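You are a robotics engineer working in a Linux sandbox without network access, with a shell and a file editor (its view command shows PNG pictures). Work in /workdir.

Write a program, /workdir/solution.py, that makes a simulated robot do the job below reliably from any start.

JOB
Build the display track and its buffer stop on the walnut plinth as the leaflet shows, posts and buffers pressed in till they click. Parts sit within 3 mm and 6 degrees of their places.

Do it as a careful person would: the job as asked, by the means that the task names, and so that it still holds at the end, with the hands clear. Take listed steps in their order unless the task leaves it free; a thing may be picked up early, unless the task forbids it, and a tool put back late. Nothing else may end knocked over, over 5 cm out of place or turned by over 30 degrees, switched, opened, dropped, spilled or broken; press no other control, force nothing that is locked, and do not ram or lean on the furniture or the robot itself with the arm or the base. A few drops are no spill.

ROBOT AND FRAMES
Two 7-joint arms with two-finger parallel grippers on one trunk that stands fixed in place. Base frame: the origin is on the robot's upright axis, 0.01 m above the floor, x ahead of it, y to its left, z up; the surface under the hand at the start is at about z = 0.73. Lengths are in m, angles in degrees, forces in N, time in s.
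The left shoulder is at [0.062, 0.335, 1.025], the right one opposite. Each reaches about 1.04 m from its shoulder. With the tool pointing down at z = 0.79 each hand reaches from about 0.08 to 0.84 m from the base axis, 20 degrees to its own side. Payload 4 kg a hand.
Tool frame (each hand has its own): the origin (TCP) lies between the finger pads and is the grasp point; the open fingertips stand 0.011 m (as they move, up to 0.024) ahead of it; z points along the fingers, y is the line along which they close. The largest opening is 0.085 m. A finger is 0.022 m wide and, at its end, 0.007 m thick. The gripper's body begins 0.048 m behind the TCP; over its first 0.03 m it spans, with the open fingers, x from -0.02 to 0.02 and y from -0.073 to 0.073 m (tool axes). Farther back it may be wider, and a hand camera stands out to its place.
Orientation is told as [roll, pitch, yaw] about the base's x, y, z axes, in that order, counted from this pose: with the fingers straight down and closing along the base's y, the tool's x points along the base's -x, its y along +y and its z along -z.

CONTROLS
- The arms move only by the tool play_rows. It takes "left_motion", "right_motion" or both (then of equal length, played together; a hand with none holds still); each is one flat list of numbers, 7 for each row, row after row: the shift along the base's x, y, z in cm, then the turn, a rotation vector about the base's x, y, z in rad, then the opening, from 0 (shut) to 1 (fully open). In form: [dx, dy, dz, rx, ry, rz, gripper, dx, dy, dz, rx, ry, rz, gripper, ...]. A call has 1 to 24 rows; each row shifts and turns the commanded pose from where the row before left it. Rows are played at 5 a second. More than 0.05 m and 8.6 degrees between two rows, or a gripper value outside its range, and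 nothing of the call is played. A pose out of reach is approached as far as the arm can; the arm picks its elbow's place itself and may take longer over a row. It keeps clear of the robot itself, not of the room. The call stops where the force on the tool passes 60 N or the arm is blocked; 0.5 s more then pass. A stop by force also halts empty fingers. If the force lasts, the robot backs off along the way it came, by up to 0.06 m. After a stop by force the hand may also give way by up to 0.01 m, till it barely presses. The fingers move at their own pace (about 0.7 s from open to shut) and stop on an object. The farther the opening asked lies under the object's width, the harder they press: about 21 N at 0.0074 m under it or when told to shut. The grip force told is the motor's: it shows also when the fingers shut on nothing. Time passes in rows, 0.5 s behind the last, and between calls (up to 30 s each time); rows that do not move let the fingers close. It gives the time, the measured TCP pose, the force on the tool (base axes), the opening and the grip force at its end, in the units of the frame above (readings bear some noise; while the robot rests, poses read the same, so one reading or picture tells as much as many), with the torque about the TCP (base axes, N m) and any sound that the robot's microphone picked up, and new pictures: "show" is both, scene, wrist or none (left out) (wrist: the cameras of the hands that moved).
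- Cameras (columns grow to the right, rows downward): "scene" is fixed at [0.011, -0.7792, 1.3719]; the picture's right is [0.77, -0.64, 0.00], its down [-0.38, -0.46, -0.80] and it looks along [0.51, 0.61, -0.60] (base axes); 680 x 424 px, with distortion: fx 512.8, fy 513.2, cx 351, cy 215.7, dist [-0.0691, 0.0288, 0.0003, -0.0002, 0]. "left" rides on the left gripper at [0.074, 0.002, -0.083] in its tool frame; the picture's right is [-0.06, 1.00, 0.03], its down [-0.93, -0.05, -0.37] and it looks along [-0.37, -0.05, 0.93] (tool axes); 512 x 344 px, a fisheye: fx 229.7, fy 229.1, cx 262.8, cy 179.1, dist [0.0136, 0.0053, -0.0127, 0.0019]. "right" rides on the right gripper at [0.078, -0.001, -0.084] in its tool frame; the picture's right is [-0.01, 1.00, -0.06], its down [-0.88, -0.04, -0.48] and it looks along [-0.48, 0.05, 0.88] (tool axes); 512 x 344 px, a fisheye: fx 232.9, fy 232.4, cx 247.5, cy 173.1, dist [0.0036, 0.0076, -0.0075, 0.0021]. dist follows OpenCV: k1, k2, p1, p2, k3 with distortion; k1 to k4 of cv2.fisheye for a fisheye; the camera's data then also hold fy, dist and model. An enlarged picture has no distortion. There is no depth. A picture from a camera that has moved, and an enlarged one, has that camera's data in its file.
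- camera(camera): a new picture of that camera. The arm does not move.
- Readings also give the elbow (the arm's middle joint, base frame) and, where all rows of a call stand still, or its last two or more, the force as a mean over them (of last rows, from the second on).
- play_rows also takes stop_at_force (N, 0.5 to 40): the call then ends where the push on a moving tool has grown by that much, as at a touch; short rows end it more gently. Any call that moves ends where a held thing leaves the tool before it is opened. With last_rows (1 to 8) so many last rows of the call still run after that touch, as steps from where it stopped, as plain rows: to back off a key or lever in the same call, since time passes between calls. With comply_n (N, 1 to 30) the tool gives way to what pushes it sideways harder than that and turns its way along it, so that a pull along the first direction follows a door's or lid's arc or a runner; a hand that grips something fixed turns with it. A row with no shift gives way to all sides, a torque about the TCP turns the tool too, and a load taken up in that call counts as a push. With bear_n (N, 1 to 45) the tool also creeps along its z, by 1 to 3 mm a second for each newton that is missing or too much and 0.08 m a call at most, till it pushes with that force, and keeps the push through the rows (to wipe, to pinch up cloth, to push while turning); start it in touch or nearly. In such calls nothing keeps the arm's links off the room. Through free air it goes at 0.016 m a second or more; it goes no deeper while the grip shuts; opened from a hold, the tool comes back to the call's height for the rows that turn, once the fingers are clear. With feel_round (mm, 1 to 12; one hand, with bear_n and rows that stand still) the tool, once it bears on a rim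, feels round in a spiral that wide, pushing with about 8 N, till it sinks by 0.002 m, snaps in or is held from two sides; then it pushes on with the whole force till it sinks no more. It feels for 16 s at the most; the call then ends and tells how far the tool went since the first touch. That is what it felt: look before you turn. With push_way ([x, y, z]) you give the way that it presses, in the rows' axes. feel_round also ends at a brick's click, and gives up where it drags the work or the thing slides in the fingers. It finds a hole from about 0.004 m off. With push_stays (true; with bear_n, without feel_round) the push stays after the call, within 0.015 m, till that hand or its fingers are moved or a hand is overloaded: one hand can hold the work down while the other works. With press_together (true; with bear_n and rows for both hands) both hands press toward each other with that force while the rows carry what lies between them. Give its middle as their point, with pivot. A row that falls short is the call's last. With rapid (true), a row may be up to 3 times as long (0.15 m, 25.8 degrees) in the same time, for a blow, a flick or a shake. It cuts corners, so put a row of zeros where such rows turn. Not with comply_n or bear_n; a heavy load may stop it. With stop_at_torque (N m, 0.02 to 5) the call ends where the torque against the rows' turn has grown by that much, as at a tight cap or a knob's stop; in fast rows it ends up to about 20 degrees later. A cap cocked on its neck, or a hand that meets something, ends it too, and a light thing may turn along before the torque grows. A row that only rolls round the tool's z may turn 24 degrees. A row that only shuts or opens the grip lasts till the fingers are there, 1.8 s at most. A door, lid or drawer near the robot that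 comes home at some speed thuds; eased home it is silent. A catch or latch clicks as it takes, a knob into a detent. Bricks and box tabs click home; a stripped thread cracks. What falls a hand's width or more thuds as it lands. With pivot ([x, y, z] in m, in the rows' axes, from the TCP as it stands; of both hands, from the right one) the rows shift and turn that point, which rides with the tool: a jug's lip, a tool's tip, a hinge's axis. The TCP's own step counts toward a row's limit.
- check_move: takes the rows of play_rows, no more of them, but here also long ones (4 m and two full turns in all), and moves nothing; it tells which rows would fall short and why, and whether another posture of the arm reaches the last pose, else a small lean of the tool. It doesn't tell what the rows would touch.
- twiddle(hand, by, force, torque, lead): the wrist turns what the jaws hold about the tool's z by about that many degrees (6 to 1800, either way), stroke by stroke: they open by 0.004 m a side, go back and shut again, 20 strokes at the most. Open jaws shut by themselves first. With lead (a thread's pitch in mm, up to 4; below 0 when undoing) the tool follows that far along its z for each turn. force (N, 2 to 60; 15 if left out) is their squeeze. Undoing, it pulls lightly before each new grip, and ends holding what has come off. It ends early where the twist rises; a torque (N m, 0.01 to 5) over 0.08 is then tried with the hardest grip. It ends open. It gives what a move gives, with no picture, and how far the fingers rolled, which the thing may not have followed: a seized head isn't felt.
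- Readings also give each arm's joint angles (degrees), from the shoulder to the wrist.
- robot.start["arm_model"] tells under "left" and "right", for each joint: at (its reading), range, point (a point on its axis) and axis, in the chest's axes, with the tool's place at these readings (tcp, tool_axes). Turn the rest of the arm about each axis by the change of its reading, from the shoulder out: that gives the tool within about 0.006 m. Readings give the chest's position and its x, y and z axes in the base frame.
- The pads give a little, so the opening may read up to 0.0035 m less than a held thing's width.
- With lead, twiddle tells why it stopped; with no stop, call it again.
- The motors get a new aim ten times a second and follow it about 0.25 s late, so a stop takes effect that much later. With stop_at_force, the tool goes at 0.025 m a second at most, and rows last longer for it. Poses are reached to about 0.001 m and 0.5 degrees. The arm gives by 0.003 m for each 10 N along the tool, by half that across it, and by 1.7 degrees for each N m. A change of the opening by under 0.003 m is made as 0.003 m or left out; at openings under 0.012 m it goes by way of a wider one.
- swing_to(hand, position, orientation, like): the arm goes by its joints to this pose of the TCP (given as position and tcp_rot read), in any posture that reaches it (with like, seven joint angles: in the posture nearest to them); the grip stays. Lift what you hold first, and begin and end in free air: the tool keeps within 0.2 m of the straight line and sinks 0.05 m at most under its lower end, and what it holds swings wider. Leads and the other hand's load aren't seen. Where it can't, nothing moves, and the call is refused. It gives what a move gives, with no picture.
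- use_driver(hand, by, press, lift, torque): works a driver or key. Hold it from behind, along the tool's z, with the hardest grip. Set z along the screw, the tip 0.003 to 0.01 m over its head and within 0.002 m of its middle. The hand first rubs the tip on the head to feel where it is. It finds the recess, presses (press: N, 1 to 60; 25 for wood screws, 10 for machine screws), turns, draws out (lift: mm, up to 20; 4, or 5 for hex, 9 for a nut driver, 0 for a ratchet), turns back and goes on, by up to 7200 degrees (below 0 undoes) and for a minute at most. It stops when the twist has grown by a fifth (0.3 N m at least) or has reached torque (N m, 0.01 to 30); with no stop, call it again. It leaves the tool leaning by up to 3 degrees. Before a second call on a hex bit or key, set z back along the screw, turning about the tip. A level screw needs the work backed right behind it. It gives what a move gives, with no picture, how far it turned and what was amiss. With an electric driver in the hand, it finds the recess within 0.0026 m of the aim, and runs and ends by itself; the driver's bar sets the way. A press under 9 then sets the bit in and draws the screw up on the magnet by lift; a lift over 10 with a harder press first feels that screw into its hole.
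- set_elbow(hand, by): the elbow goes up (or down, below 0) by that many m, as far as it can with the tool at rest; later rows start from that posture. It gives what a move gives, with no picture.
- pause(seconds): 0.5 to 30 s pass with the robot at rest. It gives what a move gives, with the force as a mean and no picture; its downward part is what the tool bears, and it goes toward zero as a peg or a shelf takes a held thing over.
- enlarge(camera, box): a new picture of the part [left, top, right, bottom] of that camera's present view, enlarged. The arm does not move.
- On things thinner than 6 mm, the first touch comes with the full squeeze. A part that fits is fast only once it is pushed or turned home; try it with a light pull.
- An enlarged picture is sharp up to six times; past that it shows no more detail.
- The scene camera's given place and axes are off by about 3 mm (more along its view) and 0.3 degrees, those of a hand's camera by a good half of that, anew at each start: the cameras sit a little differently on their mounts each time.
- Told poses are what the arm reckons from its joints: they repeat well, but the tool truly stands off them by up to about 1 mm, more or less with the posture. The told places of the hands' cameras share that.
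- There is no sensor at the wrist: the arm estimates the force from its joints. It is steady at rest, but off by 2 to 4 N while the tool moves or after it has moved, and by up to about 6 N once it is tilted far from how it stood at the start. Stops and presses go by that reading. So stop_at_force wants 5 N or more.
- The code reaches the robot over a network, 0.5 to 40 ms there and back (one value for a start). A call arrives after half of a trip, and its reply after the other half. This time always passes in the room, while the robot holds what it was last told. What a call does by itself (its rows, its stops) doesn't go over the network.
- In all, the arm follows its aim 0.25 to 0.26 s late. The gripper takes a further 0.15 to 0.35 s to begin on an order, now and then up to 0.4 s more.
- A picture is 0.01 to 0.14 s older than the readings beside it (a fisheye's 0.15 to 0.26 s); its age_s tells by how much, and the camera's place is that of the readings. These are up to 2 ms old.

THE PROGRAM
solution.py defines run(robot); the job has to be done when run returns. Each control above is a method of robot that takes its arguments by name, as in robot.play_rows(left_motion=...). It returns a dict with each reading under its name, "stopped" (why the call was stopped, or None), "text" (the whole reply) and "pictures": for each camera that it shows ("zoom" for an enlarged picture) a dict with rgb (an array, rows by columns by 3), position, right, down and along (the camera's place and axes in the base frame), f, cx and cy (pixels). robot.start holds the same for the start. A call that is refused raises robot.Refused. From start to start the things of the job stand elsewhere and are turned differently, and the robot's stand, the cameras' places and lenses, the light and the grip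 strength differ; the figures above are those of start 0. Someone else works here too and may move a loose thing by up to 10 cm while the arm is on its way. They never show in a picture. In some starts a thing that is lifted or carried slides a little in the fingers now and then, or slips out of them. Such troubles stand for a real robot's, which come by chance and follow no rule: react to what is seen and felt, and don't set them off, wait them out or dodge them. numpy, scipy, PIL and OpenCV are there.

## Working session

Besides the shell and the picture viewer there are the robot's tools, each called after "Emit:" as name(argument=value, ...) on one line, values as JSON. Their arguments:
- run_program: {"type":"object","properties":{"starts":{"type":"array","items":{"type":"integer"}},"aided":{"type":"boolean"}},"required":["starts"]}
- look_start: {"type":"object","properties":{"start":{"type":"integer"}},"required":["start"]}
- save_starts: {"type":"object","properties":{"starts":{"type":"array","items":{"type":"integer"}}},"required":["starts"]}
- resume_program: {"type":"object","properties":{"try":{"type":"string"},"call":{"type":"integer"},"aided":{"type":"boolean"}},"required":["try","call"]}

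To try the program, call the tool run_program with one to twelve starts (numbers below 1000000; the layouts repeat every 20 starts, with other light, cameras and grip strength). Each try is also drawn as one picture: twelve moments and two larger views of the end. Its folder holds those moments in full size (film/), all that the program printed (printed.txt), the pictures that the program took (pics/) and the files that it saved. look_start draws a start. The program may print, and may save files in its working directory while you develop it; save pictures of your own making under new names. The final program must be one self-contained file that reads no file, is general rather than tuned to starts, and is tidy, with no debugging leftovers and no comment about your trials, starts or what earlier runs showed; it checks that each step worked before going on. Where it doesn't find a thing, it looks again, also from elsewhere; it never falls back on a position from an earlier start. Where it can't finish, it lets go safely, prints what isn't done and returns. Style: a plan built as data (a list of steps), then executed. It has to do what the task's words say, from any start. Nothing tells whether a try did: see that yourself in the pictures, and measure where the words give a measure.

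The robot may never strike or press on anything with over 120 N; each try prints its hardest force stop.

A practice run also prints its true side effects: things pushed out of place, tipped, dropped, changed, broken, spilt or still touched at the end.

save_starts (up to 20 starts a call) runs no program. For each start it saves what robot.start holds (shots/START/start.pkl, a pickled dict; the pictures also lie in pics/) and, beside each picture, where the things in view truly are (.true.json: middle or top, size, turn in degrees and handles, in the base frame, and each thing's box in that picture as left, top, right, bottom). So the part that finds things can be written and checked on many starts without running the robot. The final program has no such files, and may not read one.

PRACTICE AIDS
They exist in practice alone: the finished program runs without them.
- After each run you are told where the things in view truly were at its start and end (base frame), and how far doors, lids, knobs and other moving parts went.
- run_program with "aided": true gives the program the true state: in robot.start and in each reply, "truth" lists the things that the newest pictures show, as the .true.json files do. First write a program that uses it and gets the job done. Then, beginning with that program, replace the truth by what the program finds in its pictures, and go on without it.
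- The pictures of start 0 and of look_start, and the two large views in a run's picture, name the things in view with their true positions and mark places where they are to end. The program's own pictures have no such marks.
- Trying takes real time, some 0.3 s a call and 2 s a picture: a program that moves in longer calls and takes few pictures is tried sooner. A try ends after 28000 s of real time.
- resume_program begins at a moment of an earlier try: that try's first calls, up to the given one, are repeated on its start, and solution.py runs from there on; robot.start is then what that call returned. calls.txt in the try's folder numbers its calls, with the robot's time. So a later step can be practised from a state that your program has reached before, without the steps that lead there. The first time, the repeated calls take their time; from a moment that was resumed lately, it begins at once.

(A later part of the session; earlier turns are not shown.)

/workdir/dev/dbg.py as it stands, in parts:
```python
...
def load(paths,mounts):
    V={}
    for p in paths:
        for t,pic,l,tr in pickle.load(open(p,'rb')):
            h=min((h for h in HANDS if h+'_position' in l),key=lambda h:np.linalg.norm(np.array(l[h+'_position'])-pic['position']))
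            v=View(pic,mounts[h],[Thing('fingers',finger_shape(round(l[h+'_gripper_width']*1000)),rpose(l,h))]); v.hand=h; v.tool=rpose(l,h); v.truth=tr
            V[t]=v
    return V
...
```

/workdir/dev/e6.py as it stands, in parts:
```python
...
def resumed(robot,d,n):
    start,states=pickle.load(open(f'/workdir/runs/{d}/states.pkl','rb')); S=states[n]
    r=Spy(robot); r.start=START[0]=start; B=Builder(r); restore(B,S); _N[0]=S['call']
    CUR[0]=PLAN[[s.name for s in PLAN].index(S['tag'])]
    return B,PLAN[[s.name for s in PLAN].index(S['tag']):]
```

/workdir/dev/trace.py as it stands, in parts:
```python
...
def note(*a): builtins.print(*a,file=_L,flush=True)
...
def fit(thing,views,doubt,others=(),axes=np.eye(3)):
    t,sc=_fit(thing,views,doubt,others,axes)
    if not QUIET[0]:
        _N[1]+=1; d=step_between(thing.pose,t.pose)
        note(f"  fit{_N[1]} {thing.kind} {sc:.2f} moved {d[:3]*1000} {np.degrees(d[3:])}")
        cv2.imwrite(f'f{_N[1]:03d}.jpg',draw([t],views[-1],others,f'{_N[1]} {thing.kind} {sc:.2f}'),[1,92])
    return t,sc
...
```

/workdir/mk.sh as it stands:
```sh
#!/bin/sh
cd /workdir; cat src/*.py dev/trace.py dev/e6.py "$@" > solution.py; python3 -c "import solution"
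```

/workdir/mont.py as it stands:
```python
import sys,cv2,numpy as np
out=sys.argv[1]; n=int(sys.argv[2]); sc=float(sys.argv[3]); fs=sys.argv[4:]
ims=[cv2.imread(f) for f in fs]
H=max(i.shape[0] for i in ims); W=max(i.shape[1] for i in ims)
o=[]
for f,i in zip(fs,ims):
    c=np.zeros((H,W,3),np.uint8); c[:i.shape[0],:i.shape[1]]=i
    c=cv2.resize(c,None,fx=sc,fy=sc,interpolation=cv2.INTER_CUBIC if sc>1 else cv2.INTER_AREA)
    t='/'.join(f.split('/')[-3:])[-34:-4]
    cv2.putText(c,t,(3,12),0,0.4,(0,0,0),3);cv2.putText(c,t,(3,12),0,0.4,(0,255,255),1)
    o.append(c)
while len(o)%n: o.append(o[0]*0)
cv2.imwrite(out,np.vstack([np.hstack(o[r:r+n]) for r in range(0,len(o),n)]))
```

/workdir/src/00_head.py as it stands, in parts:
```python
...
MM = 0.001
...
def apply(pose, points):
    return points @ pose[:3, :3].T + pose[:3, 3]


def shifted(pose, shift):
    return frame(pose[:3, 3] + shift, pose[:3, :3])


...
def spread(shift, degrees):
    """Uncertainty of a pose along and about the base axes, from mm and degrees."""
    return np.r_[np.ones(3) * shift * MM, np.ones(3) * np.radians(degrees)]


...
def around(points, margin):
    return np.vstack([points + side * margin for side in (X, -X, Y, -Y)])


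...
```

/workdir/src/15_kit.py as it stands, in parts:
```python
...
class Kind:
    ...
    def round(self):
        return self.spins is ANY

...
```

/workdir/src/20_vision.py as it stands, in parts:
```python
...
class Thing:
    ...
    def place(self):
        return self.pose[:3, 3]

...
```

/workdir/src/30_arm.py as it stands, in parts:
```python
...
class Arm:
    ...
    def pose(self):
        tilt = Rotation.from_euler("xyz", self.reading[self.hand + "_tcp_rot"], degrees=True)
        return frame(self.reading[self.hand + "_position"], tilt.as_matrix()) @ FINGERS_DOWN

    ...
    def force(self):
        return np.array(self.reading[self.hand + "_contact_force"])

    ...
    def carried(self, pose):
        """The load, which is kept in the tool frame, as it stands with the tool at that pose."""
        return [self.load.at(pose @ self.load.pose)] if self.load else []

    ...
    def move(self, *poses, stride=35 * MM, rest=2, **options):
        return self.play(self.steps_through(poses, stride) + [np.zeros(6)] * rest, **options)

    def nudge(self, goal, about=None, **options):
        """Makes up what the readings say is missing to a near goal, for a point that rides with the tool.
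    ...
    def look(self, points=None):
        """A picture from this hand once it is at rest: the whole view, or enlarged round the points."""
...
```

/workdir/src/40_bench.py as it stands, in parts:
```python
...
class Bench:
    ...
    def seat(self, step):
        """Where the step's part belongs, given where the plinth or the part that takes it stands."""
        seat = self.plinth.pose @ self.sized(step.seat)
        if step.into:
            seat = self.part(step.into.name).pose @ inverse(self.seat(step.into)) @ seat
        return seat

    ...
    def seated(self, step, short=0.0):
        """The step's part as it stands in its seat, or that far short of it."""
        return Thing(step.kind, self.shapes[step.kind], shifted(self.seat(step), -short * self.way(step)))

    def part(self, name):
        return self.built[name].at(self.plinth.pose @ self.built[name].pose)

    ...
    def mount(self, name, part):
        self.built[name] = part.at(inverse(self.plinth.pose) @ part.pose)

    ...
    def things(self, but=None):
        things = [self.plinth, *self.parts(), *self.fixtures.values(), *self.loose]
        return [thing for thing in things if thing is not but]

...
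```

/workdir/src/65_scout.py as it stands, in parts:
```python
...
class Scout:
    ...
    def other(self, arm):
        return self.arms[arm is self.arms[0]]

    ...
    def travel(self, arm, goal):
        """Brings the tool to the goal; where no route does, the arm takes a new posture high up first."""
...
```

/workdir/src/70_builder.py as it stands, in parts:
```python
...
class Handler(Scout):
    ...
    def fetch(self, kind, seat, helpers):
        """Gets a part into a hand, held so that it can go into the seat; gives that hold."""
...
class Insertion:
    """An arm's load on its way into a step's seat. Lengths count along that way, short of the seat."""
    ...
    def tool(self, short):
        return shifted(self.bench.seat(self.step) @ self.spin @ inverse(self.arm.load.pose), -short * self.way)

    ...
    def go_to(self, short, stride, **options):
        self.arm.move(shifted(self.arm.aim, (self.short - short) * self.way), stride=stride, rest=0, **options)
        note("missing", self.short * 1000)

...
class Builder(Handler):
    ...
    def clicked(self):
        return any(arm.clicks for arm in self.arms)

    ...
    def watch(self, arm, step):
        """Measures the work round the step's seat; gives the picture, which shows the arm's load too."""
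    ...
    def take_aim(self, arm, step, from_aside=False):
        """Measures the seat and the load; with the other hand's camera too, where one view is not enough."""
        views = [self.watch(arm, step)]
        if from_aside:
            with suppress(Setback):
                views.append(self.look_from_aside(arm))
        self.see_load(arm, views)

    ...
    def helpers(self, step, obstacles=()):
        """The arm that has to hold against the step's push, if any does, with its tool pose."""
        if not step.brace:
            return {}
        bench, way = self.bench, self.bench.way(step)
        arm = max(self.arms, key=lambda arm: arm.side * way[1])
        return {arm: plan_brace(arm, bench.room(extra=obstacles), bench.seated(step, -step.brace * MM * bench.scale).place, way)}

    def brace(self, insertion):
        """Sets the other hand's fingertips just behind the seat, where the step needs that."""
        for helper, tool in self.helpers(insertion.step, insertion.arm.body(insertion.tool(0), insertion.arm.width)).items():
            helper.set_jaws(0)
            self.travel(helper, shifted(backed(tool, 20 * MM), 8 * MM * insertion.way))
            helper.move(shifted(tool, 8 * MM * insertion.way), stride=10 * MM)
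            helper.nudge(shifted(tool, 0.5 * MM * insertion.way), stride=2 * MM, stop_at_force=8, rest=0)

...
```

View /tmp/m.png

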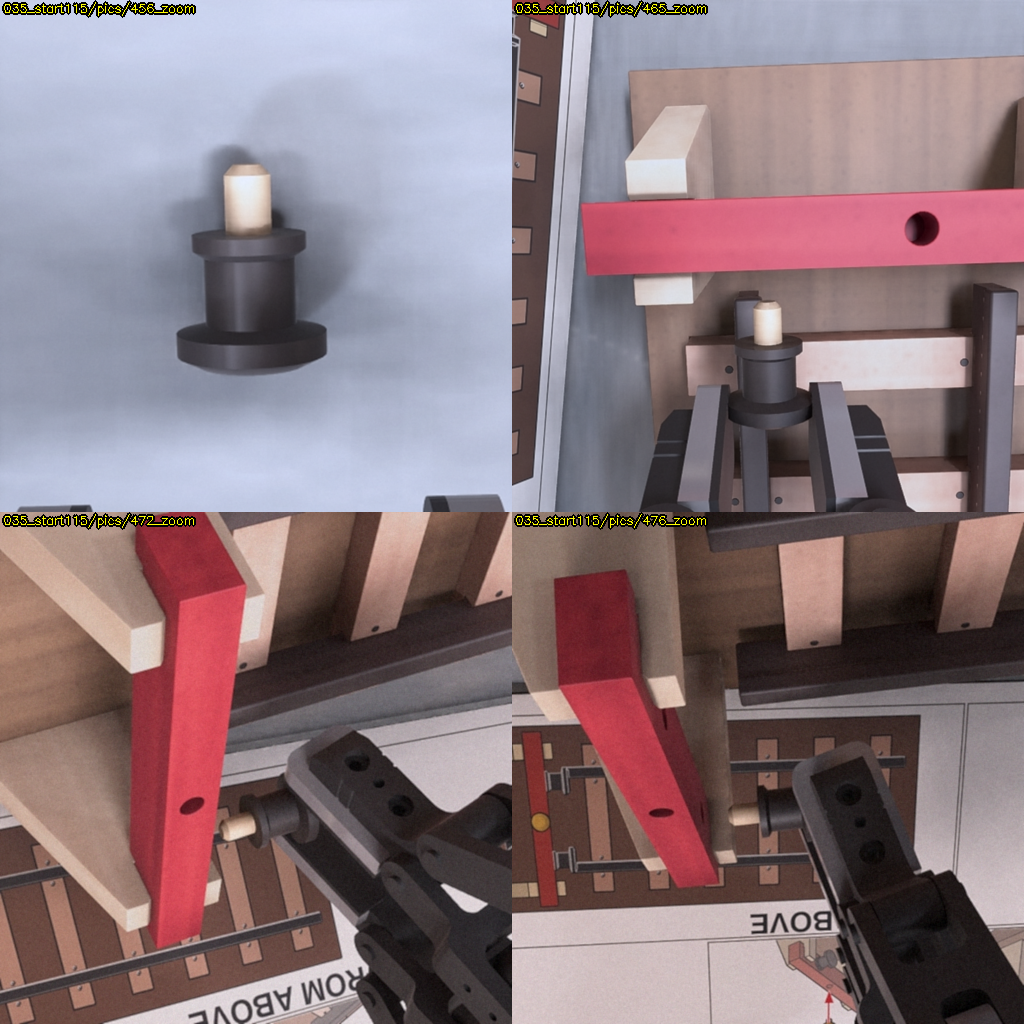

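```bash
cd /workdir && awk '/^STEP buffer 2/{f=1} f' runs/032_start116/trace.txt | awk '/^peg in/{g=1} g' | grep -v "^  #.* n2 d\[0. 0. 0.\]" | head -70 | sed 's/J7.*|/|/; s/  */ /g' | cut -c1-150
```

```text
peg in 1.0931035572556633
 #544 t757 l n24 d[ 0.24 -0.97 0. ] -> [618.1 -8.2 833.1] F[-1.4 3.2 -0.5] w18.7 g33.7 | 
 #545 t758 l n3 d[ 0.49 -1.94 0. ] {'stop_at_force': 6} -> [618.6 -8.4 833.3] F[-2.7 5.6 -0.1] w18.7 g33.6 | 
missing 6.386028368158525
 fit162 work 0.77 moved [ 0.16 -0.89 0.31] [-0.14 0.08 0.13]
 fit163 beam 0.00 moved [0. 0. 0.] [0. 0. 0.]
 fit164 buffer 0.60 moved [ 0.07 -0.13 0.43] [-0.49 -0.12 -0.02]
 fit165 buffer 0.60 moved [ 0.05 -0.05 0.53] [-0.56 -0.14 -0.02]
peg in 1.3540139180141952
 #548 t760 r n1 d[-0.49 1.94 -0. ] -> [634.2 -73.8 818.7] F[ 4.5 -5.9 1.1] w0.0 g23.9 | 
bear [ 0.93 -0.77 0.43] [-0.1 -0.02 -0.2 ]
 #549 t760 l n1 d[ 0.49 -1.94 0. ] -> [618.9 -8.4 833.4] F[-4.5 7.8 0.3] w18.7 g33.4 | 
bear [0.33 0.17 0. ] [0.19 0.05 0.1 ]
 #550 t761 r n1 d[-1.18 1.76 -0.43] -> [634.4 -73.7 818.8] F[ 5.1 -7.6 1.7] w0.0 g24.1 | 
bear [ 1.19 -0.66 0.53] [-0.08 -0.07 -0.29]
 #551 t762 l n1 d[ 0.14 -2.03 -0. ] -> [619. -8.5 833.5] F[-5.3 10.2 0.7] w18.7 g33.8 | 
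bear [0.44 0.1 0.06] [0.26 0.18 0.2 ]
 #552 t763 r n1 d[-1.45 1.69 -0.53] -> [634.3 -73.3 819.1] F[ 6.6 -10.6 2. ] w0.0 g23.7 | 
bear [ 1.28 -0.22 0.83] [-0.07 -0.12 -0.57]
 #553 t763 l n1 d[ 0.06 -2.05 -0.06] -> [619. -8.6 833.3] F[-6. 13. 1.6] w18.7 g33.6 | 
bear [ 0.57 0.09 -0.24] [0.51 0.04 0.4 ]
 #554 t764 r n1 d[-1.64 1.64 -0.84] -> [634.2 -73.3 819.1] F[ 6.9 -12.3 3. ] w0.0 g23.8 | 
bear [ 1.24 -0.21 0.84] [-0.06 -0.17 -0.66]
 #555 t765 l n1 d[-0.07 -2.08 0.24] -> [619.7 -10.7 832.4] F[-5.5 13.2 0.4] w18.7 g33.9 | 
bear [ 1.22 -1.99 -1.19] [0.6 0.06 0.3 ]
 #556 t766 r n1 d[-1.61 1.65 -0.84] -> [634. -73.7 818.4] F[ 9.1 -13.1 4.4] w0.0 g24.0 | 
bear [ 1.17 -0.58 0.14] [-0.06 -0.17 -0.86]
 #557 t766 l n1 d[-0.17 -2.11 1.19] -> [619.4 -11.9 832.7] F[-5.2 14.4 -1.3] w18.7 g33.4 | 
bear [ 0.96 -3.15 -0.94] [0.7 0.09 0.4 ]
 #558 t767 r n1 d[-1.46 1.69 -0.14] -> [633.2 -73.2 818.5] F[ 9.7 -15.3 3.6] w0.0 g23.7 | 
bear [ 0.52 -0.05 0.23] [-0.09 -0.07 -1.09]
 #559 t768 l n1 d[ 0.35 -1.97 0.94] -> [619.8 -12.4 832.8] F[-6.5 17.1 -1.5] w19.3 g33.9 | 
bear [ 1.4 -3.55 -0.98] [0.96 0.27 0.6 ]
 #560 t768 r n1 d[-0.97 1.82 -0.24] -> [632.8 -73.4 818.4] F[ 10.3 -16.7 3.7] w0.0 g24.5 | 
bear [ 0.14 -0.24 0.2 ] [-0.02 0.1 -1.13]
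 #561 t769 l n1 d[ 0.03 -2.05 0.98] -> [619.7 -12.5 832.8] F[-5.5 18.7 -3.2] w19.3 g33.7 | 
bear [ 1.41 -3.59 -1.03] [1.09 0.2 0.8 ]
 #562 t770 r n1 d[-0.57 1.92 -0.2 ] -> [632.7 -73.4 818.4] F[ 10.7 -19.8 3.7] w0.0 g24.1 | 
bear [ 0.11 -0.23 0.13] [-0.12 0.07 -1.23]
 #563 t771 l n1 d[ 0.03 -2.05 1.03] -> [620.6 -14.4 834.1] F[-6.9 19.2 -2.5] w19.3 g34.1 | 
bear [ 2.26 -5.47 0.23] [1.18 0.23 0.7 ]
 #564 t771 r n1 d[-0.54 1.93 -0.13] -> [632.7 -73.4 818.4] F[ 10.8 -22.7 3.7] w0.0 g23.8 | 
bear [ 0.18 -0.22 0.06] [-0.22 0.05 -1.33]
 #565 t772 l n1 d[-0.31 -2.14 -0.22] -> [620.3 -14.9 833.9] F[-5.6 20. -3.1] w19.3 g33.9 | 
bear [ 2.03 -5.95 0.03] [1.21 0.13 0.8 ]
 #566 t773 r n1 d[-0.61 1.91 -0.07] -> [632.3 -71.9 818.3] F[ 9.4 -24.5 4.2] w0.0 g23.7 | 
bear [-0.35 1.25 -0.04] [-0.23 0.1 -1.14]
 #567 t774 l n1 d[ 0.02 -2.06 -0.02] -> [621.2 -17. 834.3] F[-4.3 20.5 -2.6] w19.3 g34.1 | 
bear [ 2.96 -8.04 0.42] [1.24 0.04 0.79]
 #568 t774 r n1 d[-0.47 1.94 0.03] -> [631.5 -70.1 818.3] F[ 8.9 -23.9 4.2] w0.0 g23.9 | 
bear [-1.09 3.07 -0.04] [-0.22 0.05 -1.23]
 #569 t775 l n1 d[-0.35 -2.15 -0.41] -> [621. -17.4 834.4] F[-5.9 23.8 -1. ] w19.3 g33.6 | 
bear [ 2.72 -8.42 0.48] [1.31 0.16 0.8 ]
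 #570 t776 r n1 d[-0.2 2.01 0.03] -> [631.5 -70. 818.3] F[ 7.9 -26.6 4.7] w0.0 g23.9 | 
bear [-1.09 3.17 -0.04] [-0.22 0.05 -1.23]
 #571 t776 l n1 d[-0.04 -2.08 -0.46] -> [621.1 -17.4 834.4] F[-6.1 26.4 -0.8] w19.3 g33.4 | 
bear [ 2.85 -8.35 0.38] [1.5 0.22 0.9 ]
 #572 t777 r n1 d[-0.23 2.01 0.03] -> [631.7 -69.9 818.4] F[ 7.8 -29.7 4.7] w0.0 g24.0 | 
bear [-0.82 3.28 -0. ] [-0.32 0.03 -1.33]
 #573 t778 l n1 d[-0.18 -2.11 -0.37] -> [621.4 -17.4 834.4] F[-6.8 29.4 0.8] w19.3 g33.5 | 
bear [ 3.19 -8.31 0.34] [1.59 0.25 1. ]
 #574 t778 r n1 d[-0.51 1.94 -0. ] -> [632. -69.7 818.9] F[ 7.6 -30.2 4.2] w0.0 g23.8 | 
bear [-0.52 3.48 0.49] [-0.33 0.08 -1.34]
 #575 t779 l n1 d[-0.51 -2.19 -0.32] -> [621.9 -17.4 834.5] F[-5.4 30.1 0.9] w19.3 g33.5 | 
bear [ 3.61 -8.27 0.34] [1.81 0.2 0.79]
 #576 t780 r n1 d[-0.84 1.85 -0.5 ] -> [632.1 -69.5 818.9] F[ 7.6 -34.4 5.6] w0.0 g24.2 | 
bear [-0.36 3.69 0.5 ] [-0.32 0.03 -1.43]
 #577 t781 l n1 d[-0.91 -2.3 -0.33] -> [622. -17.6 834.6] F[-5.5 30.2 0.5] w19.3 g34.0 | 
bear [ 3.73 -8.34 0.25] [2.25 0.12 0.79]
 #578 t781 r n1 d[-1.04 1.8 -0.5 ] -> [632.2 -69.3 818.9] F[ 7.6 -37. 5.7] w0.0 g24.1 | 
```

```bash
cd /workdir && grep -h -A0 "^lined" runs/032_start11[5-9]/trace.txt | awk 'NR%2==0' | tail -22 | cut -c1-100 | sed 's/\(lined [0-9]*\)[.0-9]*/\1/' | paste - - ; cat > /tmp/x.py <<'E'
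def run(robot):
    B,steps=resumed(robot,*CASE); step=steps[0]; b=B.bench
    hold=B.fetch(step.kind,b.seat(step),B.helpers(step)); arm=hold.arm; I=Insertion(b,step,hold); o=B.other(arm)
    B.travel(arm, shifted(I.tool(I.depth + 7 * MM), 18 * MM * Z)); B.take_aim(arm,step)
    arm.move(I.tool(I.depth + 7 * MM), stride=10 * MM); B.take_aim(arm,step)
    side=b.plinth.pose[:3,1]
    def tip(load=None):
        P=arm.pose@(load or arm.load).pose; e=apply(P,np.array([0,0,-I.depth]))-b.seated(step).place
        return np.array([e@side,e[2],e@I.way])*1000
    def tilt():
        a=-(arm.pose@arm.load.pose)[:3,2]; return np.degrees([a@np.cross(Z,I.way),a[2]])
    note('X own',tip(),tilt()); B.take_aim(arm,step,True); note('X both',tip(),tilt())
    B.brace(I); level=I.tool(0)[2,3]; z0=b.seated(step).place[2]
    for a,u in [(0,0),(0,.9),(0,-.9),(.8,.45),(-.8,-.45),(-.8,.45),(.8,-.45),(0,1.8),(0,-1.8),(.8,1.35),(-.8,-1.35),(-.8,1.35),(.8,-1.35),(1.6,0),(-1.6,0),(0,0)]:
        off=a*MM*side+(level+u*MM-I.tool(0)[2,3])*Z
        for s in I.depth+np.array([4.5,2.5])*MM: arm.nudge(shifted(I.tool(s),off),b.seated(step,s).place,rest=1)
        t0=tip()+[0,(b.seated(step).place[2]-z0)*1000,0]
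        I.go_to(I.depth-4.5*MM,MM,stop_at_force=6); p=b.seated(step).place
        B.watch(arm,step); t1=tip()+[0,(b.seated(step).place[2]-z0)*1000,0]
        note('X',(a,u),'lined',t0[:2],'touch',t1,'F',round(-arm.force@I.way,1),'beam',(b.seated(step).place-p)*1000)
    I.go_to(I.depth+7*MM,3*MM); B.take_aim(arm,step); note('X own',tip(),tilt())
CASE=('032_start115',11)
E
./mk.sh /tmp/x.py
```

```text
--	--
--	--
--	--
--	--
--	--
--	--
--	--
--	--
--	--
--	--
--	--
```

Emit:
resume_program(try="032_start115", call=383)

```text
start 115: the program ran to its end; ended at 700 s after 130 calls; force stops 0; side effects: tk buffer1 is still touched; picture: runs/036_start115/film.png
truly, at the start (base frame, m): walnut track plinth middle [0.624, -0.014, 0.74], turned -82.0 degrees; oak sleeper middle [0.512, 0.261, 0.738], turned -107.0 degrees; oak sleeper middle [0.541, 0.314, 0.738], turned -74.0 degrees; oak sleeper middle [0.752, 0.383, 0.738], turned -177.0 degrees; oak sleeper middle [0.794, 0.214, 0.738], turned -101.0 degrees; oak sleeper middle [0.51, 0.382, 0.738], turned 144.0 degrees; oak sleeper middle [0.544, -0.4, 0.738], turned -88.0 degrees; black rail middle [0.49, -0.052, 0.745], turned -85.0 degrees; black rail middle [0.524, -0.042, 0.745], turned -85.0 degrees; red stop beam middle [0.662, 0.368, 0.737], turned 98.0 degrees; brass stop lantern middle [0.468, -0.239, 0.748], turned -154.0 degrees; buffer stop post middle [0.57, -0.256, 0.772], turned 100.0 degrees; buffer stop post middle [0.621, -0.247, 0.772], turned 100.0 degrees; black buffer middle [0.754, -0.432, 0.738], turned -34.0 degrees; black buffer middle [0.781, -0.258, 0.738], turned -47.0 degrees; grooved rail holder middle [0.507, -0.044, 0.736], turned -85.0 degrees
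truly, at the end (base frame, m): walnut track plinth middle [0.627, -0.02, 0.74], turned -82.0 degrees; oak sleeper middle [0.609, 0.11, 0.752], turned -82.0 degrees; oak sleeper middle [0.62, 0.028, 0.752], turned 98.0 degrees; oak sleeper middle [0.615, 0.069, 0.752], turned 98.0 degrees; oak sleeper middle [0.636, -0.094, 0.752], turned -82.0 degrees; oak sleeper middle [0.631, -0.053, 0.752], turned -82.0 degrees; oak sleeper middle [0.626, -0.013, 0.752], turned -82.0 degrees; black rail middle [0.59, 0.002, 0.762], turned 98.0 degrees; black rail middle [0.656, 0.011, 0.762], turned 98.0 degrees; red stop beam middle [0.643, -0.135, 0.805], turned -173.0 degrees; brass stop lantern middle [0.468, -0.239, 0.748], turned -154.0 degrees; buffer stop post middle [0.596, -0.15, 0.776], turned -82.0 degrees; buffer stop post middle [0.692, -0.138, 0.776], turned -82.0 degrees; black buffer middle [0.667, -0.106, 0.803], turned -179.0 degrees; black buffer middle [0.781, -0.258, 0.738], turned -47.0 degrees; buffer parts holder middle [0.6, -0.278, 0.738], turned -80.0 degrees
```

```bash
cd /workdir && grep "^X" runs/036_*/trace.txt | cut -c1-160
```

```text
X own [-0.5  -0.99 -8.15] [-0.25  0.69]
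X both [-0.44  0.59 -7.7 ] [-0.29  0.85]
X (0, 0) lined [ 0.1  -0.39] touch [ 0.97 -0.03  0.24] F 1.6 beam [-0.41  0.12 -0.15]
X (0, 0.9) lined [0.05 0.47] touch [0.6  0.43 1.14] F 5.1 beam [ 0.16 -0.39 -0.11]
X (0, -0.9) lined [-0.25 -0.65] touch [-0.27 -1.33  0.53] F -0.0 beam [0.08 0.05 0.19]
X (0.8, 0.45) lined [1.49 0.17] touch [ 0.93 -0.17  0.27] F 0.9 beam [ 0.66 -0.73  0.1 ]
X (-0.8, -0.45) lined [-0.08 -0.75] touch [ 0.06 -1.23  0.31] F 1.0 beam [ 0.07 -0.44 -0.09]
X (-0.8, 0.45) lined [-0.99 -0.45] touch [-0.65 -0.27  0.85] F 0.3 beam [-0.15 -0.15  0.31]
X (0.8, -0.45) lined [ 0.44 -0.01] touch [-0.35 -0.91  0.22] F 0.2 beam [ 0.73 -1.08  0.01]
X (0, 1.8) lined [-0.06  1.11] touch [0.81 0.79 1.22] F 4.3 beam [ 0.09 -0.47 -0.33]
X (0, -1.8) lined [-0.02 -2.09] touch [ 0.21 -1.89  0.48] F 0.3 beam [ 0.1  -0.09  0.15]
X (0.8, 1.35) lined [0.56 1.01] touch [1.06 1.09 1.4 ] F 5.0 beam [ 0.03 -0.69 -0.11]
X (-0.8, -1.35) lined [-0.2  -1.39] touch [-0.31 -1.37  0.53] F 1.4 beam [0.09 0.01 0.28]
X (-0.8, 1.35) lined [-0.49  1.05] touch [0.48 0.63 1.36] F 4.8 beam [ 0.04 -0.38  0.02]
X (0.8, -1.35) lined [ 0.9  -2.05] touch [ 0.68 -1.85  0.77] F 0.8 beam [ 0.17  0.27 -0.23]
X (1.6, 0) lined [ 2.7  -0.25] touch [ 2.6  -0.15  0.45] F 0.4 beam [ 0.13 -0.77 -0.15]
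X (-1.6, 0) lined [-1.74 -0.35] touch [-0.53 -1.07  0.52] F 6.2 beam [ 0.18 -0.75  0.18]
X (0, 0) lined [-0.32 -0.75] touch [-0.58 -0.35  0.52] F 1.2 beam [-0.03 -0.16  0.03]
X own [-0.25 -1.09 -6.7 ] [-0.31  0.79]
```

```bash
cd /workdir && cat > /tmp/xh.py <<'E'
def setup(robot):
    global B,step,b,hold,arm,I,o,side,z0,level
    B,steps=resumed(robot,*CASE); step=steps[0]; b=B.bench
    hold=B.fetch(step.kind,b.seat(step),B.helpers(step)); arm=hold.arm; I=Insertion(b,step,hold); o=B.other(arm)
    B.travel(arm, shifted(I.tool(I.depth + 7 * MM), 18 * MM * Z)); B.take_aim(arm,step)
    arm.move(I.tool(I.depth + 7 * MM), stride=10 * MM); B.take_aim(arm,step)
    side=b.plinth.pose[:3,1]; z0=b.seated(step).place[2]
    note('X own',tip(),tilt(),'grip',arm.reading[arm.hand+'_grip_force']); B.take_aim(arm,step,True); z0=b.seated(step).place[2]; note('X both',tip(),tilt())
    B.brace(I); level=I.tool(0)[2,3]
def tip():
    P=arm.pose@arm.load.pose; t=apply(P,np.array([0,0,-I.depth])); e=t-b.seated(step).place
    return np.array([e@side,t[2]-z0,e@I.way]).round(4)*1000
def tilt():
    a=-(arm.pose@arm.load.pose)[:3,2]; return np.degrees([a@np.cross(Z,I.way),a[2]]).round(1)
def F(): return round(float(-arm.force@I.way),1)
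def line(a,u):
    off=a*MM*side+(level+u*MM-I.tool(0)[2,3])*Z
    for s in I.depth+np.array([4,2])*MM: arm.nudge(shifted(I.tool(s),off),b.seated(step,s).place,rest=1)
def own():
    L=arm.load; B.take_aim(arm,step); r=tip(),tilt(); arm.load=L; return r[0]-tip(),r[1]
E
cat > /tmp/x.py <<'E'
def run(robot):
    setup(robot)
    for a,u in [(0,1),(0,0),(1,1),(-1,1),(0,2),(0,-.7),(0,1)]:
        line(a,u); t0=tip(); base=shifted(arm.aim,(I.short-I.depth)*I.way); out=[]
        for k in range(3):
            n=np.arange(24*k+1,24*k+25); r=2*MM*np.sin(n*np.pi/3); th=n*.37
            arm.move(*[shifted(base,ri*(np.cos(t)*side+np.sin(t)*Z)+(1+ni/18)*MM*I.way) for ni,ri,t in zip(n,r,th)],rest=0)
            B.watch(arm,step); out+=[tip(),F()]
            if tip()[2]>2.6: break
        I.go_to(I.depth+5*MM,3*MM)
        note('X',(a,u),t0[:2],*out,'| own',*own())
CASE=('032_start115',11)
E
./mk.sh /tmp/xh.py /tmp/x.py
```

```text
(no output)
```

Emit:
resume_program(try="032_start115", call=383)

```text
start 115: the program ran to its end; ended at 776 s after 145 calls; force stops 0; side effects: tk beam is still touched; tk buffer1 is still touched; picture: runs/037_start115/film.png
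truly, at the start (base frame, m): walnut track plinth middle [0.624, -0.014, 0.74], turned -82.0 degrees; oak sleeper middle [0.512, 0.261, 0.738], turned -107.0 degrees; oak sleeper middle [0.541, 0.314, 0.738], turned -74.0 degrees; oak sleeper middle [0.752, 0.383, 0.738], turned -177.0 degrees; oak sleeper middle [0.794, 0.214, 0.738], turned -101.0 degrees; oak sleeper middle [0.51, 0.382, 0.738], turned 144.0 degrees; oak sleeper middle [0.544, -0.4, 0.738], turned -88.0 degrees; black rail middle [0.49, -0.052, 0.745], turned -85.0 degrees; black rail middle [0.524, -0.042, 0.745], turned -85.0 degrees; red stop beam middle [0.662, 0.368, 0.737], turned 98.0 degrees; brass stop lantern middle [0.468, -0.239, 0.748], turned -154.0 degrees; buffer stop post middle [0.57, -0.256, 0.772], turned 100.0 degrees; buffer stop post middle [0.621, -0.247, 0.772], turned 100.0 degrees; black buffer middle [0.754, -0.432, 0.738], turned -34.0 degrees; black buffer middle [0.781, -0.258, 0.738], turned -47.0 degrees; grooved rail holder middle [0.507, -0.044, 0.736], turned -85.0 degrees
truly, at the end (base frame, m): walnut track plinth middle [0.625, -0.015, 0.74], turned -82.0 degrees; oak sleeper middle [0.607, 0.114, 0.752], turned -82.0 degrees; oak sleeper middle [0.618, 0.033, 0.752], turned 98.0 degrees; oak sleeper middle [0.612, 0.073, 0.752], turned 98.0 degrees; oak sleeper middle [0.635, -0.089, 0.752], turned -82.0 degrees; oak sleeper middle [0.63, -0.048, 0.752], turned -82.0 degrees; oak sleeper middle [0.624, -0.008, 0.752], turned -82.0 degrees; black rail middle [0.588, 0.006, 0.762], turned 98.0 degrees; black rail middle [0.654, 0.016, 0.762], turned 98.0 degrees; red stop beam middle [0.641, -0.13, 0.805], turned -172.0 degrees; brass stop lantern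 middle [0.468, -0.239, 0.748], turned -154.0 degrees; buffer stop post middle [0.594, -0.146, 0.776], turned -82.0 degrees; buffer stop post middle [0.691, -0.132, 0.776], turned -82.0 degrees; black buffer middle [0.665, -0.105, 0.805], turned -178.0 degrees; buffer parts holder middle [0.6, -0.278, 0.738], turned -80.0 degrees; display track leaflet middle [0.824, -0.023, 0.859], turned -92.0 degrees
```

```bash
cd /workdir && grep "^X" runs/037_*/trace.txt | sed 's/  */ /g' | cut -c1-200
```

```text
X own [ 0.5 -0.8 -7.9] [-0.4 0.7] grip 25.6
X both [ 0.5 0.6 -7.5] [-0.8 0.8]
X (0, 1) [0.1 0.9] [0.7 1.2 0.9] 3.1 [0.7 2.1 1.1] 4.1 [0.6 1.4 1.4] 4.1 | own [-0.3 -0.8 -0.2] [0.3 0.9]
X (0, 0) [-0.3 -0.4] [-0.2 0.3 1.1] 4.2 [0. 0.5 1.2] 5.0 [0. 0.5 1.2] 4.8 | own [-0.4 -0.5 0. ] [0.2 0.1]
X (1, 1) [1. 0.3] [1.2 0.6 0.9] 3.6 [0.8 0.7 1. ] 4.7 [0.8 0.7 1.6] 4.2 | own [ 0. -0.6 -0.2] [0.5 0.3]
X (-1, 1) [-1.1 1. ] [-1.5 0.5 0.1] 3.4 [-1.5 0.4 0.3] 3.4 [-1.4 0.3 0.3] 5.7 | own [-0.2 -0.5 -0.4] [-0.2 0.5]
X (0, 2) [-0.6 1.5] [0.1 1.1 1.3] 4.1 [-0.2 1.8 1.2] 4.2 [0.3 0.7 1.9] 4.8 | own [ 0.1 -0.5 -0.3] [0.4 0.5]
X (0, -0.7) [-0.6 -1.3] [ 0.1 -1.9 0.6] 3.7 [ 0.1 -1.7 0.5] 5.0 [-0.3 -1.8 0.4] 5.2 | own [-0.3 -0.6 -0.3] [0.5 0.7]
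X (0, 1) [-0.3 0.8] [-0.2 1. 1.4] 3.0 [-0.3 1.4 1.4] 3.8 [0. 0.5 1.7] 4.6 | own [-0.3 -0.5 -0.1] [-0.1 0.7]
```

```bash
cd /workdir && cat > /tmp/x.py <<'E'
def run(robot):
    setup(robot)
    line(0,1); base=shifted(arm.aim,(I.short-I.depth+3*MM)*I.way); arm.move(base,stride=MM); B.watch(arm,step); note('X',tip(),F())
    for d in (Z,side):
        out=[]
        for r in (1,2,3,2,1,0,-1,-2,-3,-2,-1,0):
            arm.move(shifted(base,r*MM*d),rest=0); out.append(f"{r}:{tip()}{np.array([arm.force@side,arm.force[2],F()]).round(0)}")
        note('X',*out)
    h0=o.pose[:3,3]; B.watch(arm,step)
    for k in range(12):
        o.move(shifted(o.aim,-MM*I.way),rest=0); arm.move(shifted(arm.aim,1.3*MM*I.way),rest=0)
        note('X',tip(),F(),round((o.pose[:3,3]-h0)@I.way*1000,1),round(o.force@I.way,1),arm.clicks)
        if B.clicked(): break
    B.watch(arm,step); note('X',tip(),*own())
CASE=('032_start115',11)
E
./mk.sh /tmp/xh.py /tmp/x.py
```

```text
(no output)
```

Emit:
resume_program(try="032_start115", call=383)

```text
start 115: the program ran to its end; ended at 655 s after 104 calls; force stops 0; side effects: tk beam is still touched; tk buffer1 is still touched; picture: runs/038_start115/film.png
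truly, at the start (base frame, m): walnut track plinth middle [0.624, -0.014, 0.74], turned -82.0 degrees; oak sleeper middle [0.512, 0.261, 0.738], turned -107.0 degrees; oak sleeper middle [0.541, 0.314, 0.738], turned -74.0 degrees; oak sleeper middle [0.752, 0.383, 0.738], turned -177.0 degrees; oak sleeper middle [0.794, 0.214, 0.738], turned -101.0 degrees; oak sleeper middle [0.51, 0.382, 0.738], turned 144.0 degrees; oak sleeper middle [0.544, -0.4, 0.738], turned -88.0 degrees; black rail middle [0.49, -0.052, 0.745], turned -85.0 degrees; black rail middle [0.524, -0.042, 0.745], turned -85.0 degrees; red stop beam middle [0.662, 0.368, 0.737], turned 98.0 degrees; brass stop lantern middle [0.468, -0.239, 0.748], turned -154.0 degrees; buffer stop post middle [0.57, -0.256, 0.772], turned 100.0 degrees; buffer stop post middle [0.621, -0.247, 0.772], turned 100.0 degrees; black buffer middle [0.754, -0.432, 0.738], turned -34.0 degrees; black buffer middle [0.781, -0.258, 0.738], turned -47.0 degrees; grooved rail holder middle [0.507, -0.044, 0.736], turned -85.0 degrees
truly, at the end (base frame, m): walnut track plinth middle [0.626, -0.017, 0.74], turned -82.0 degrees; oak sleeper middle [0.607, 0.113, 0.752], turned -82.0 degrees; oak sleeper middle [0.619, 0.031, 0.752], turned 98.0 degrees; oak sleeper middle [0.613, 0.072, 0.752], turned 98.0 degrees; oak sleeper middle [0.636, -0.091, 0.752], turned -82.0 degrees; oak sleeper middle [0.63, -0.05, 0.752], turned -82.0 degrees; oak sleeper middle [0.624, -0.009, 0.752], turned -82.0 degrees; black rail middle [0.589, 0.005, 0.762], turned 98.0 degrees; black rail middle [0.655, 0.014, 0.762], turned 98.0 degrees; red stop beam middle [0.644, -0.131, 0.805], turned -172.0 degrees; brass stop lantern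 middle [0.468, -0.239, 0.748], turned -154.0 degrees; buffer stop post middle [0.596, -0.147, 0.776], turned -82.0 degrees; buffer stop post middle [0.693, -0.134, 0.776], turned -82.0 degrees; black buffer middle [0.67, -0.111, 0.804], turned 168.0 degrees; black buffer middle [0.781, -0.258, 0.738], turned -47.0 degrees; buffer parts holder middle [0.6, -0.278, 0.738], turned -80.0 degrees
```

```bash
cd /workdir && grep "^X" $(ls -d runs/0* | tail -1)/trace.txt | sed 's/  */ /g' | cut -c1-500
```

```text
X own [-1.7 -0.7 -7.2] [-0.4 0.6] grip 25.6
X both [-1.6 0.6 -6.9] [-0.6 0.8]
X [0.4 1.4 1.1] 3.9
X 1:[0.4 1.5 1.1][-0. 1. 4.] 2:[0.3 2. 1.2][-0. 0. 4.] 3:[0.4 2.2 1.4][0. 0. 3.] 2:[0.4 2.3 1.4][-0. 1. 4.] 1:[0.4 2.1 1.4][-0. 2. 4.] 0:[0.6 1.1 1.3][-0. 2. 4.] -1:[0.6 0.9 1.6][-0. 3. 4.] -2:[0.6 0.8 1.6][-1. 3. 4.] -3:[0.9 0.7 1.6][-1. 4. 5.] -2:[0.9 0.6 1.6][-1. 3. 4.] -1:[1. 0.5 1.7][-0. 2. 4.] 0:[1. 0.5 1.7][0. 1. 4.]
X 1:[1.2 0.5 1.7][-1. 1. 4.] 2:[1.3 0.5 1.6][-2. 1. 4.] 3:[1.9 0.7 1.6][-2. 1. 4.] 2:[2. 0.8 1.6][-2. 1. 4.] 1:[1.9 0.9 1.5][-1. 1. 4.] 0:[1.3 0.9 1.2][1. 1. 3.] -1:[0.4 0.8 1.4][2. 1. 3.] -2:[-0.9 0.6 1. ][2. 1. 2.] -3:[-1.2 0.6 1.1][2. 1. 3.] -2:[-0.9 0.4 1.3][1. 2. 3.] -1:[-0.8 0.5 1.4][0. 2. 3.] 0:[-0.2 0.5 1.5][-0. 2. 3.]
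X [-0.2 0.6 1.1] 4.5 0.2 6.0 0
X [0.3 0.9 1.6] 6.0 0.2 6.8 0
X [0.8 0.4 2. ] 7.8 0.0 8.2 0
X [1.3 0.5 2.1] 9.6 -0.1 9.1 0
X [1.5 0.6 2.5] 11.2 -0.0 10.1 0
X [1.9 0.6 2.7] 13.1 0.3 10.6 0
X [2.4 0.4 2.8] 14.5 0.4 11.5 0
X [2.9 0.3 3.4] 15.7 0.4 11.9 0
X [3.2 0.3 4. ] 15.5 0.8 12.9 0
X [3.3 0.2 4.1] 17.4 0.9 14.6 0
X [3.7 0.2 4.1] 18.6 1.0 15.6 0
X [ 4.2 -0.5 4.7] 19.7 1.1 16.6 0
X [ 3.1 -0.5 3.2] [-0.7 0.8 -0.6] [-0.9 2.9]
```

```bash
cd /workdir && grep -n "fit" runs/038_start115/trace.txt | tail -12 | sed 's/  */ /g'; python3 mont.py /tmp/m.png 3 0.9 $(ls runs/038_start115/f0*.jpg | tail -4 | head -3)
```

```text
44: fit13 buffer 0.71 moved [ 0.09 -0.23 1.15] [-0.19 -0.03 -0.23]
53: fit14 work 0.74 moved [-0.19 0.23 -0.87] [-0.03 0.03 0.03]
54: fit15 beam 0.92 moved [-0.08 -0.06 -0.01] [-0.14 0.02 0.03]
83: fit16 work 0.71 moved [ 0.29 -0.44 -0.35] [ 0.02 0.32 -0.12]
84: fit17 beam 0.92 moved [0.05 0.04 0.16] [ 0.24 -0.05 -0.12]
122: fit18 work 0.43 moved [ 1.08 -1.33 0.06] [0.21 0.2 0.1 ]
123: fit19 work 0.43 moved [ 1.1 -1.32 0.06] [0.2 0.21 0.09]
124: fit20 beam 0.41 moved [0.25 0.02 0.05] [-0.01 0.02 -0.03]
125: fit21 work 0.45 moved [-0.05 0.03 -0.07] [0.22 0.2 0.02]
126: fit22 work 0.39 moved [ 2.24 0.33 -0.05] [ 0.23 0.04 -0.01]
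127: fit23 beam 0.42 moved [0.31 0.03 0.02] [-0.01 0.04 -0.01]
128: fit24 buffer 0.81 moved [-0.6 0.55 0.33] [-3.29 -0.5 -1.57]
```

View /tmp/m.png

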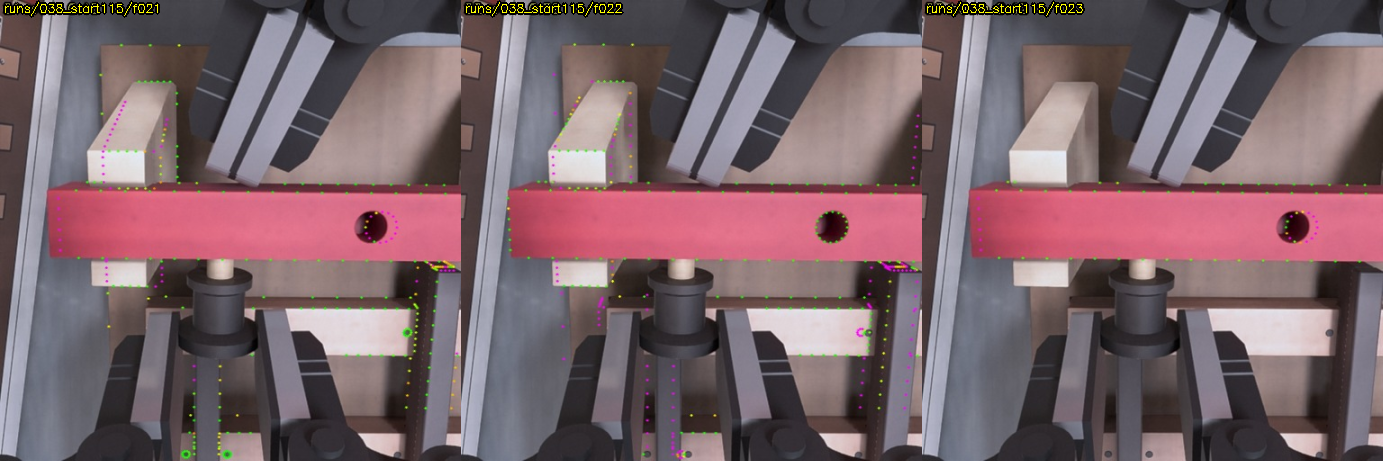

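```bash
cd /workdir && cat >> /tmp/xh.py <<'E'
def seen():
    """tip against the beam, both from one picture"""
    v=arm.look(around(b.seated(step).place,42*MM)); L=arm.carried(arm.pose)[0]
    beam,s1=fit(b.part('beam'),[v],spread(np.array([3,3,.3]),np.array([.5,.5,1.5])),[L]); b.mount('beam',beam)
    P,s2=fit(L,[v],spread(np.array([1,1,.5]),3),b.things()); t=apply(P.pose,np.array([0,0,-I.depth])); e=t-b.seated(step).place; a=-P.pose[:3,2]
    return f"seen {np.array([e@side,t[2]-z0,e@I.way]).round(4)*1000} tilt {np.degrees([a@np.cross(Z,I.way),a[2]]).round(1)} F{F()}"
E
cat > /tmp/x.py <<'E'
def run(robot):
    setup(robot); note('X',seen())
    for a,u in [(0,1),(0,2.3),(1,1.5)]:
        line(a,u); note('X line',seen()); h=o.aim
        base=shifted(arm.aim,(I.short-I.depth+4*MM)*I.way); arm.move(base,stride=MM); note('X',tip(),seen())
        o.move(shifted(h,-2.5*MM*I.way),rest=0); base=shifted(base,2.5*MM*I.way); arm.move(base); note('X',tip(),seen())
        for r in (2,3,4):
            if tip()[2]>4: break
            arm.move(*[shifted(base,r*MM*(np.cos(t)*side+np.sin(t)*Z)) for t in np.arange(22)*.7],base,rest=1); s=seen(); note('X r',r,tip(),s)
        if B.clicked(): return note('X click')
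        o.move(h,rest=0); arm.move(shifted(arm.aim,-11*MM*I.way),stride=3*MM); note('X back',seen())
CASE=('032_start115',11)
E
./mk.sh /tmp/xh.py /tmp/x.py
```

```text
(no output)
```

Emit:
resume_program(try="032_start115", call=383)

```text
start 115: the program ran to its end; ended at 688 s after 105 calls; force stops 0; side effects: tk buffer1 is still touched; picture: runs/039_start115/film.png
truly, at the start (base frame, m): walnut track plinth middle [0.624, -0.014, 0.74], turned -82.0 degrees; oak sleeper middle [0.512, 0.261, 0.738], turned -107.0 degrees; oak sleeper middle [0.541, 0.314, 0.738], turned -74.0 degrees; oak sleeper middle [0.752, 0.383, 0.738], turned -177.0 degrees; oak sleeper middle [0.794, 0.214, 0.738], turned -101.0 degrees; oak sleeper middle [0.51, 0.382, 0.738], turned 144.0 degrees; oak sleeper middle [0.544, -0.4, 0.738], turned -88.0 degrees; black rail middle [0.49, -0.052, 0.745], turned -85.0 degrees; black rail middle [0.524, -0.042, 0.745], turned -85.0 degrees; red stop beam middle [0.662, 0.368, 0.737], turned 98.0 degrees; brass stop lantern middle [0.468, -0.239, 0.748], turned -154.0 degrees; buffer stop post middle [0.57, -0.256, 0.772], turned 100.0 degrees; buffer stop post middle [0.621, -0.247, 0.772], turned 100.0 degrees; black buffer middle [0.754, -0.432, 0.738], turned -34.0 degrees; black buffer middle [0.781, -0.258, 0.738], turned -47.0 degrees; grooved rail holder middle [0.507, -0.044, 0.736], turned -85.0 degrees
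truly, at the end (base frame, m): walnut track plinth middle [0.626, -0.014, 0.74], turned -82.0 degrees; oak sleeper middle [0.606, 0.116, 0.752], turned -82.0 degrees; oak sleeper middle [0.618, 0.034, 0.752], turned 98.0 degrees; oak sleeper middle [0.612, 0.075, 0.752], turned 99.0 degrees; oak sleeper middle [0.637, -0.087, 0.752], turned -82.0 degrees; oak sleeper middle [0.63, -0.047, 0.752], turned -81.0 degrees; oak sleeper middle [0.624, -0.006, 0.752], turned -82.0 degrees; black rail middle [0.588, 0.008, 0.762], turned 99.0 degrees; black rail middle [0.655, 0.017, 0.762], turned 99.0 degrees; red stop beam middle [0.642, -0.127, 0.806], turned -172.0 degrees; brass stop lantern middle [0.468, -0.239, 0.748], turned -154.0 degrees; buffer stop post middle [0.596, -0.144, 0.776], turned -82.0 degrees; buffer stop post middle [0.693, -0.13, 0.776], turned -82.0 degrees; black buffer middle [0.668, -0.096, 0.813], turned 113.0 degrees; buffer parts holder middle [0.6, -0.278, 0.738], turned -80.0 degrees; display track leaflet middle [0.824, -0.023, 0.859], turned -92.0 degrees
```

```bash
cd /workdir && grep "^X" $(ls -d runs/0* | tail -1)/trace.txt | sed 's/  */ /g' | cut -c1-200
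```

```text
X own [ 0.6 -0.2 -7.2] [-0.6 -0.4] grip 25.8
X both [ 0.7 0.5 -7. ] [-0.4 -0.5]
X seen [ 0.8 0.4 -6.7] tilt [-0.6 -0.8] F0.7
X line seen [-0.1 0.8 -2. ] tilt [0. 0.3] F0.7
X [1.1 1. 1.6] seen [0.7 0.8 0.9] tilt [0.5 0.2] F5.6
X [1.4 0.9 1.2] seen [0.6 0.8 1. ] tilt [0.4 0. ] F8.5
X r 2 [0.4 0.2 1.4] seen [0.4 0.2 1.5] tilt [0.9 1.3] F6.6
X r 3 [0.1 0.2 1.5] seen [0.2 0.7 1.5] tilt [0.6 2.6] F5.7
X r 4 [0.1 0.5 1. ] seen [0.1 1.1 0.8] tilt [0.2 3.9] F6.5
X back seen [-0.6 1.7 -4.7] tilt [-0.3 4.2] F0.0
X line seen [ 0.7 2.4 -2.7] tilt [-0.2 4.2] F0.4
X [1.4 1.6 0.7] seen [ 0.4 2.4 -0.1] tilt [-0.4 4.2] F5.9
X [1. 1.5 0.2] seen [ 0.5 2.3 -0.1] tilt [0.3 3.9] F8.8
X r 2 [ 1.6 1. -0.1] seen [ 1.4 2.2 -0.5] tilt [0.1 5.6] F5.9
X r 3 [ 0.7 -0.2 0.9] seen [ 0.3 0.4 -0.8] tilt [-1.2 3.3] F6.0
X r 4 [-1.2 0.5 2.9] seen [-1.4 0.5 2.2] tilt [0.2 0.2] F4.3
X back seen [-2.9 2. -5.1] tilt [-0.6 0.8] F-0.5
X line seen [ 3.8 2.2 -1.4] tilt [-1. 1.1] F-0.3
X [4.4 2.2 2.8] seen [3.3 2.2 1. ] tilt [-1.9 0.7] F2.4
X [4.3 1.7 2.1] seen [3.1 1.9 1.1] tilt [-3.2 0.7] F5.1
X r 2 [3.4 2. 8. ] seen [4.5 2.3 7.6] tilt [-2.3 1.6] F-0.2
X back seen [ 5.8 2.9 -4.2] tilt [0.1 2.2] F-0.2
```

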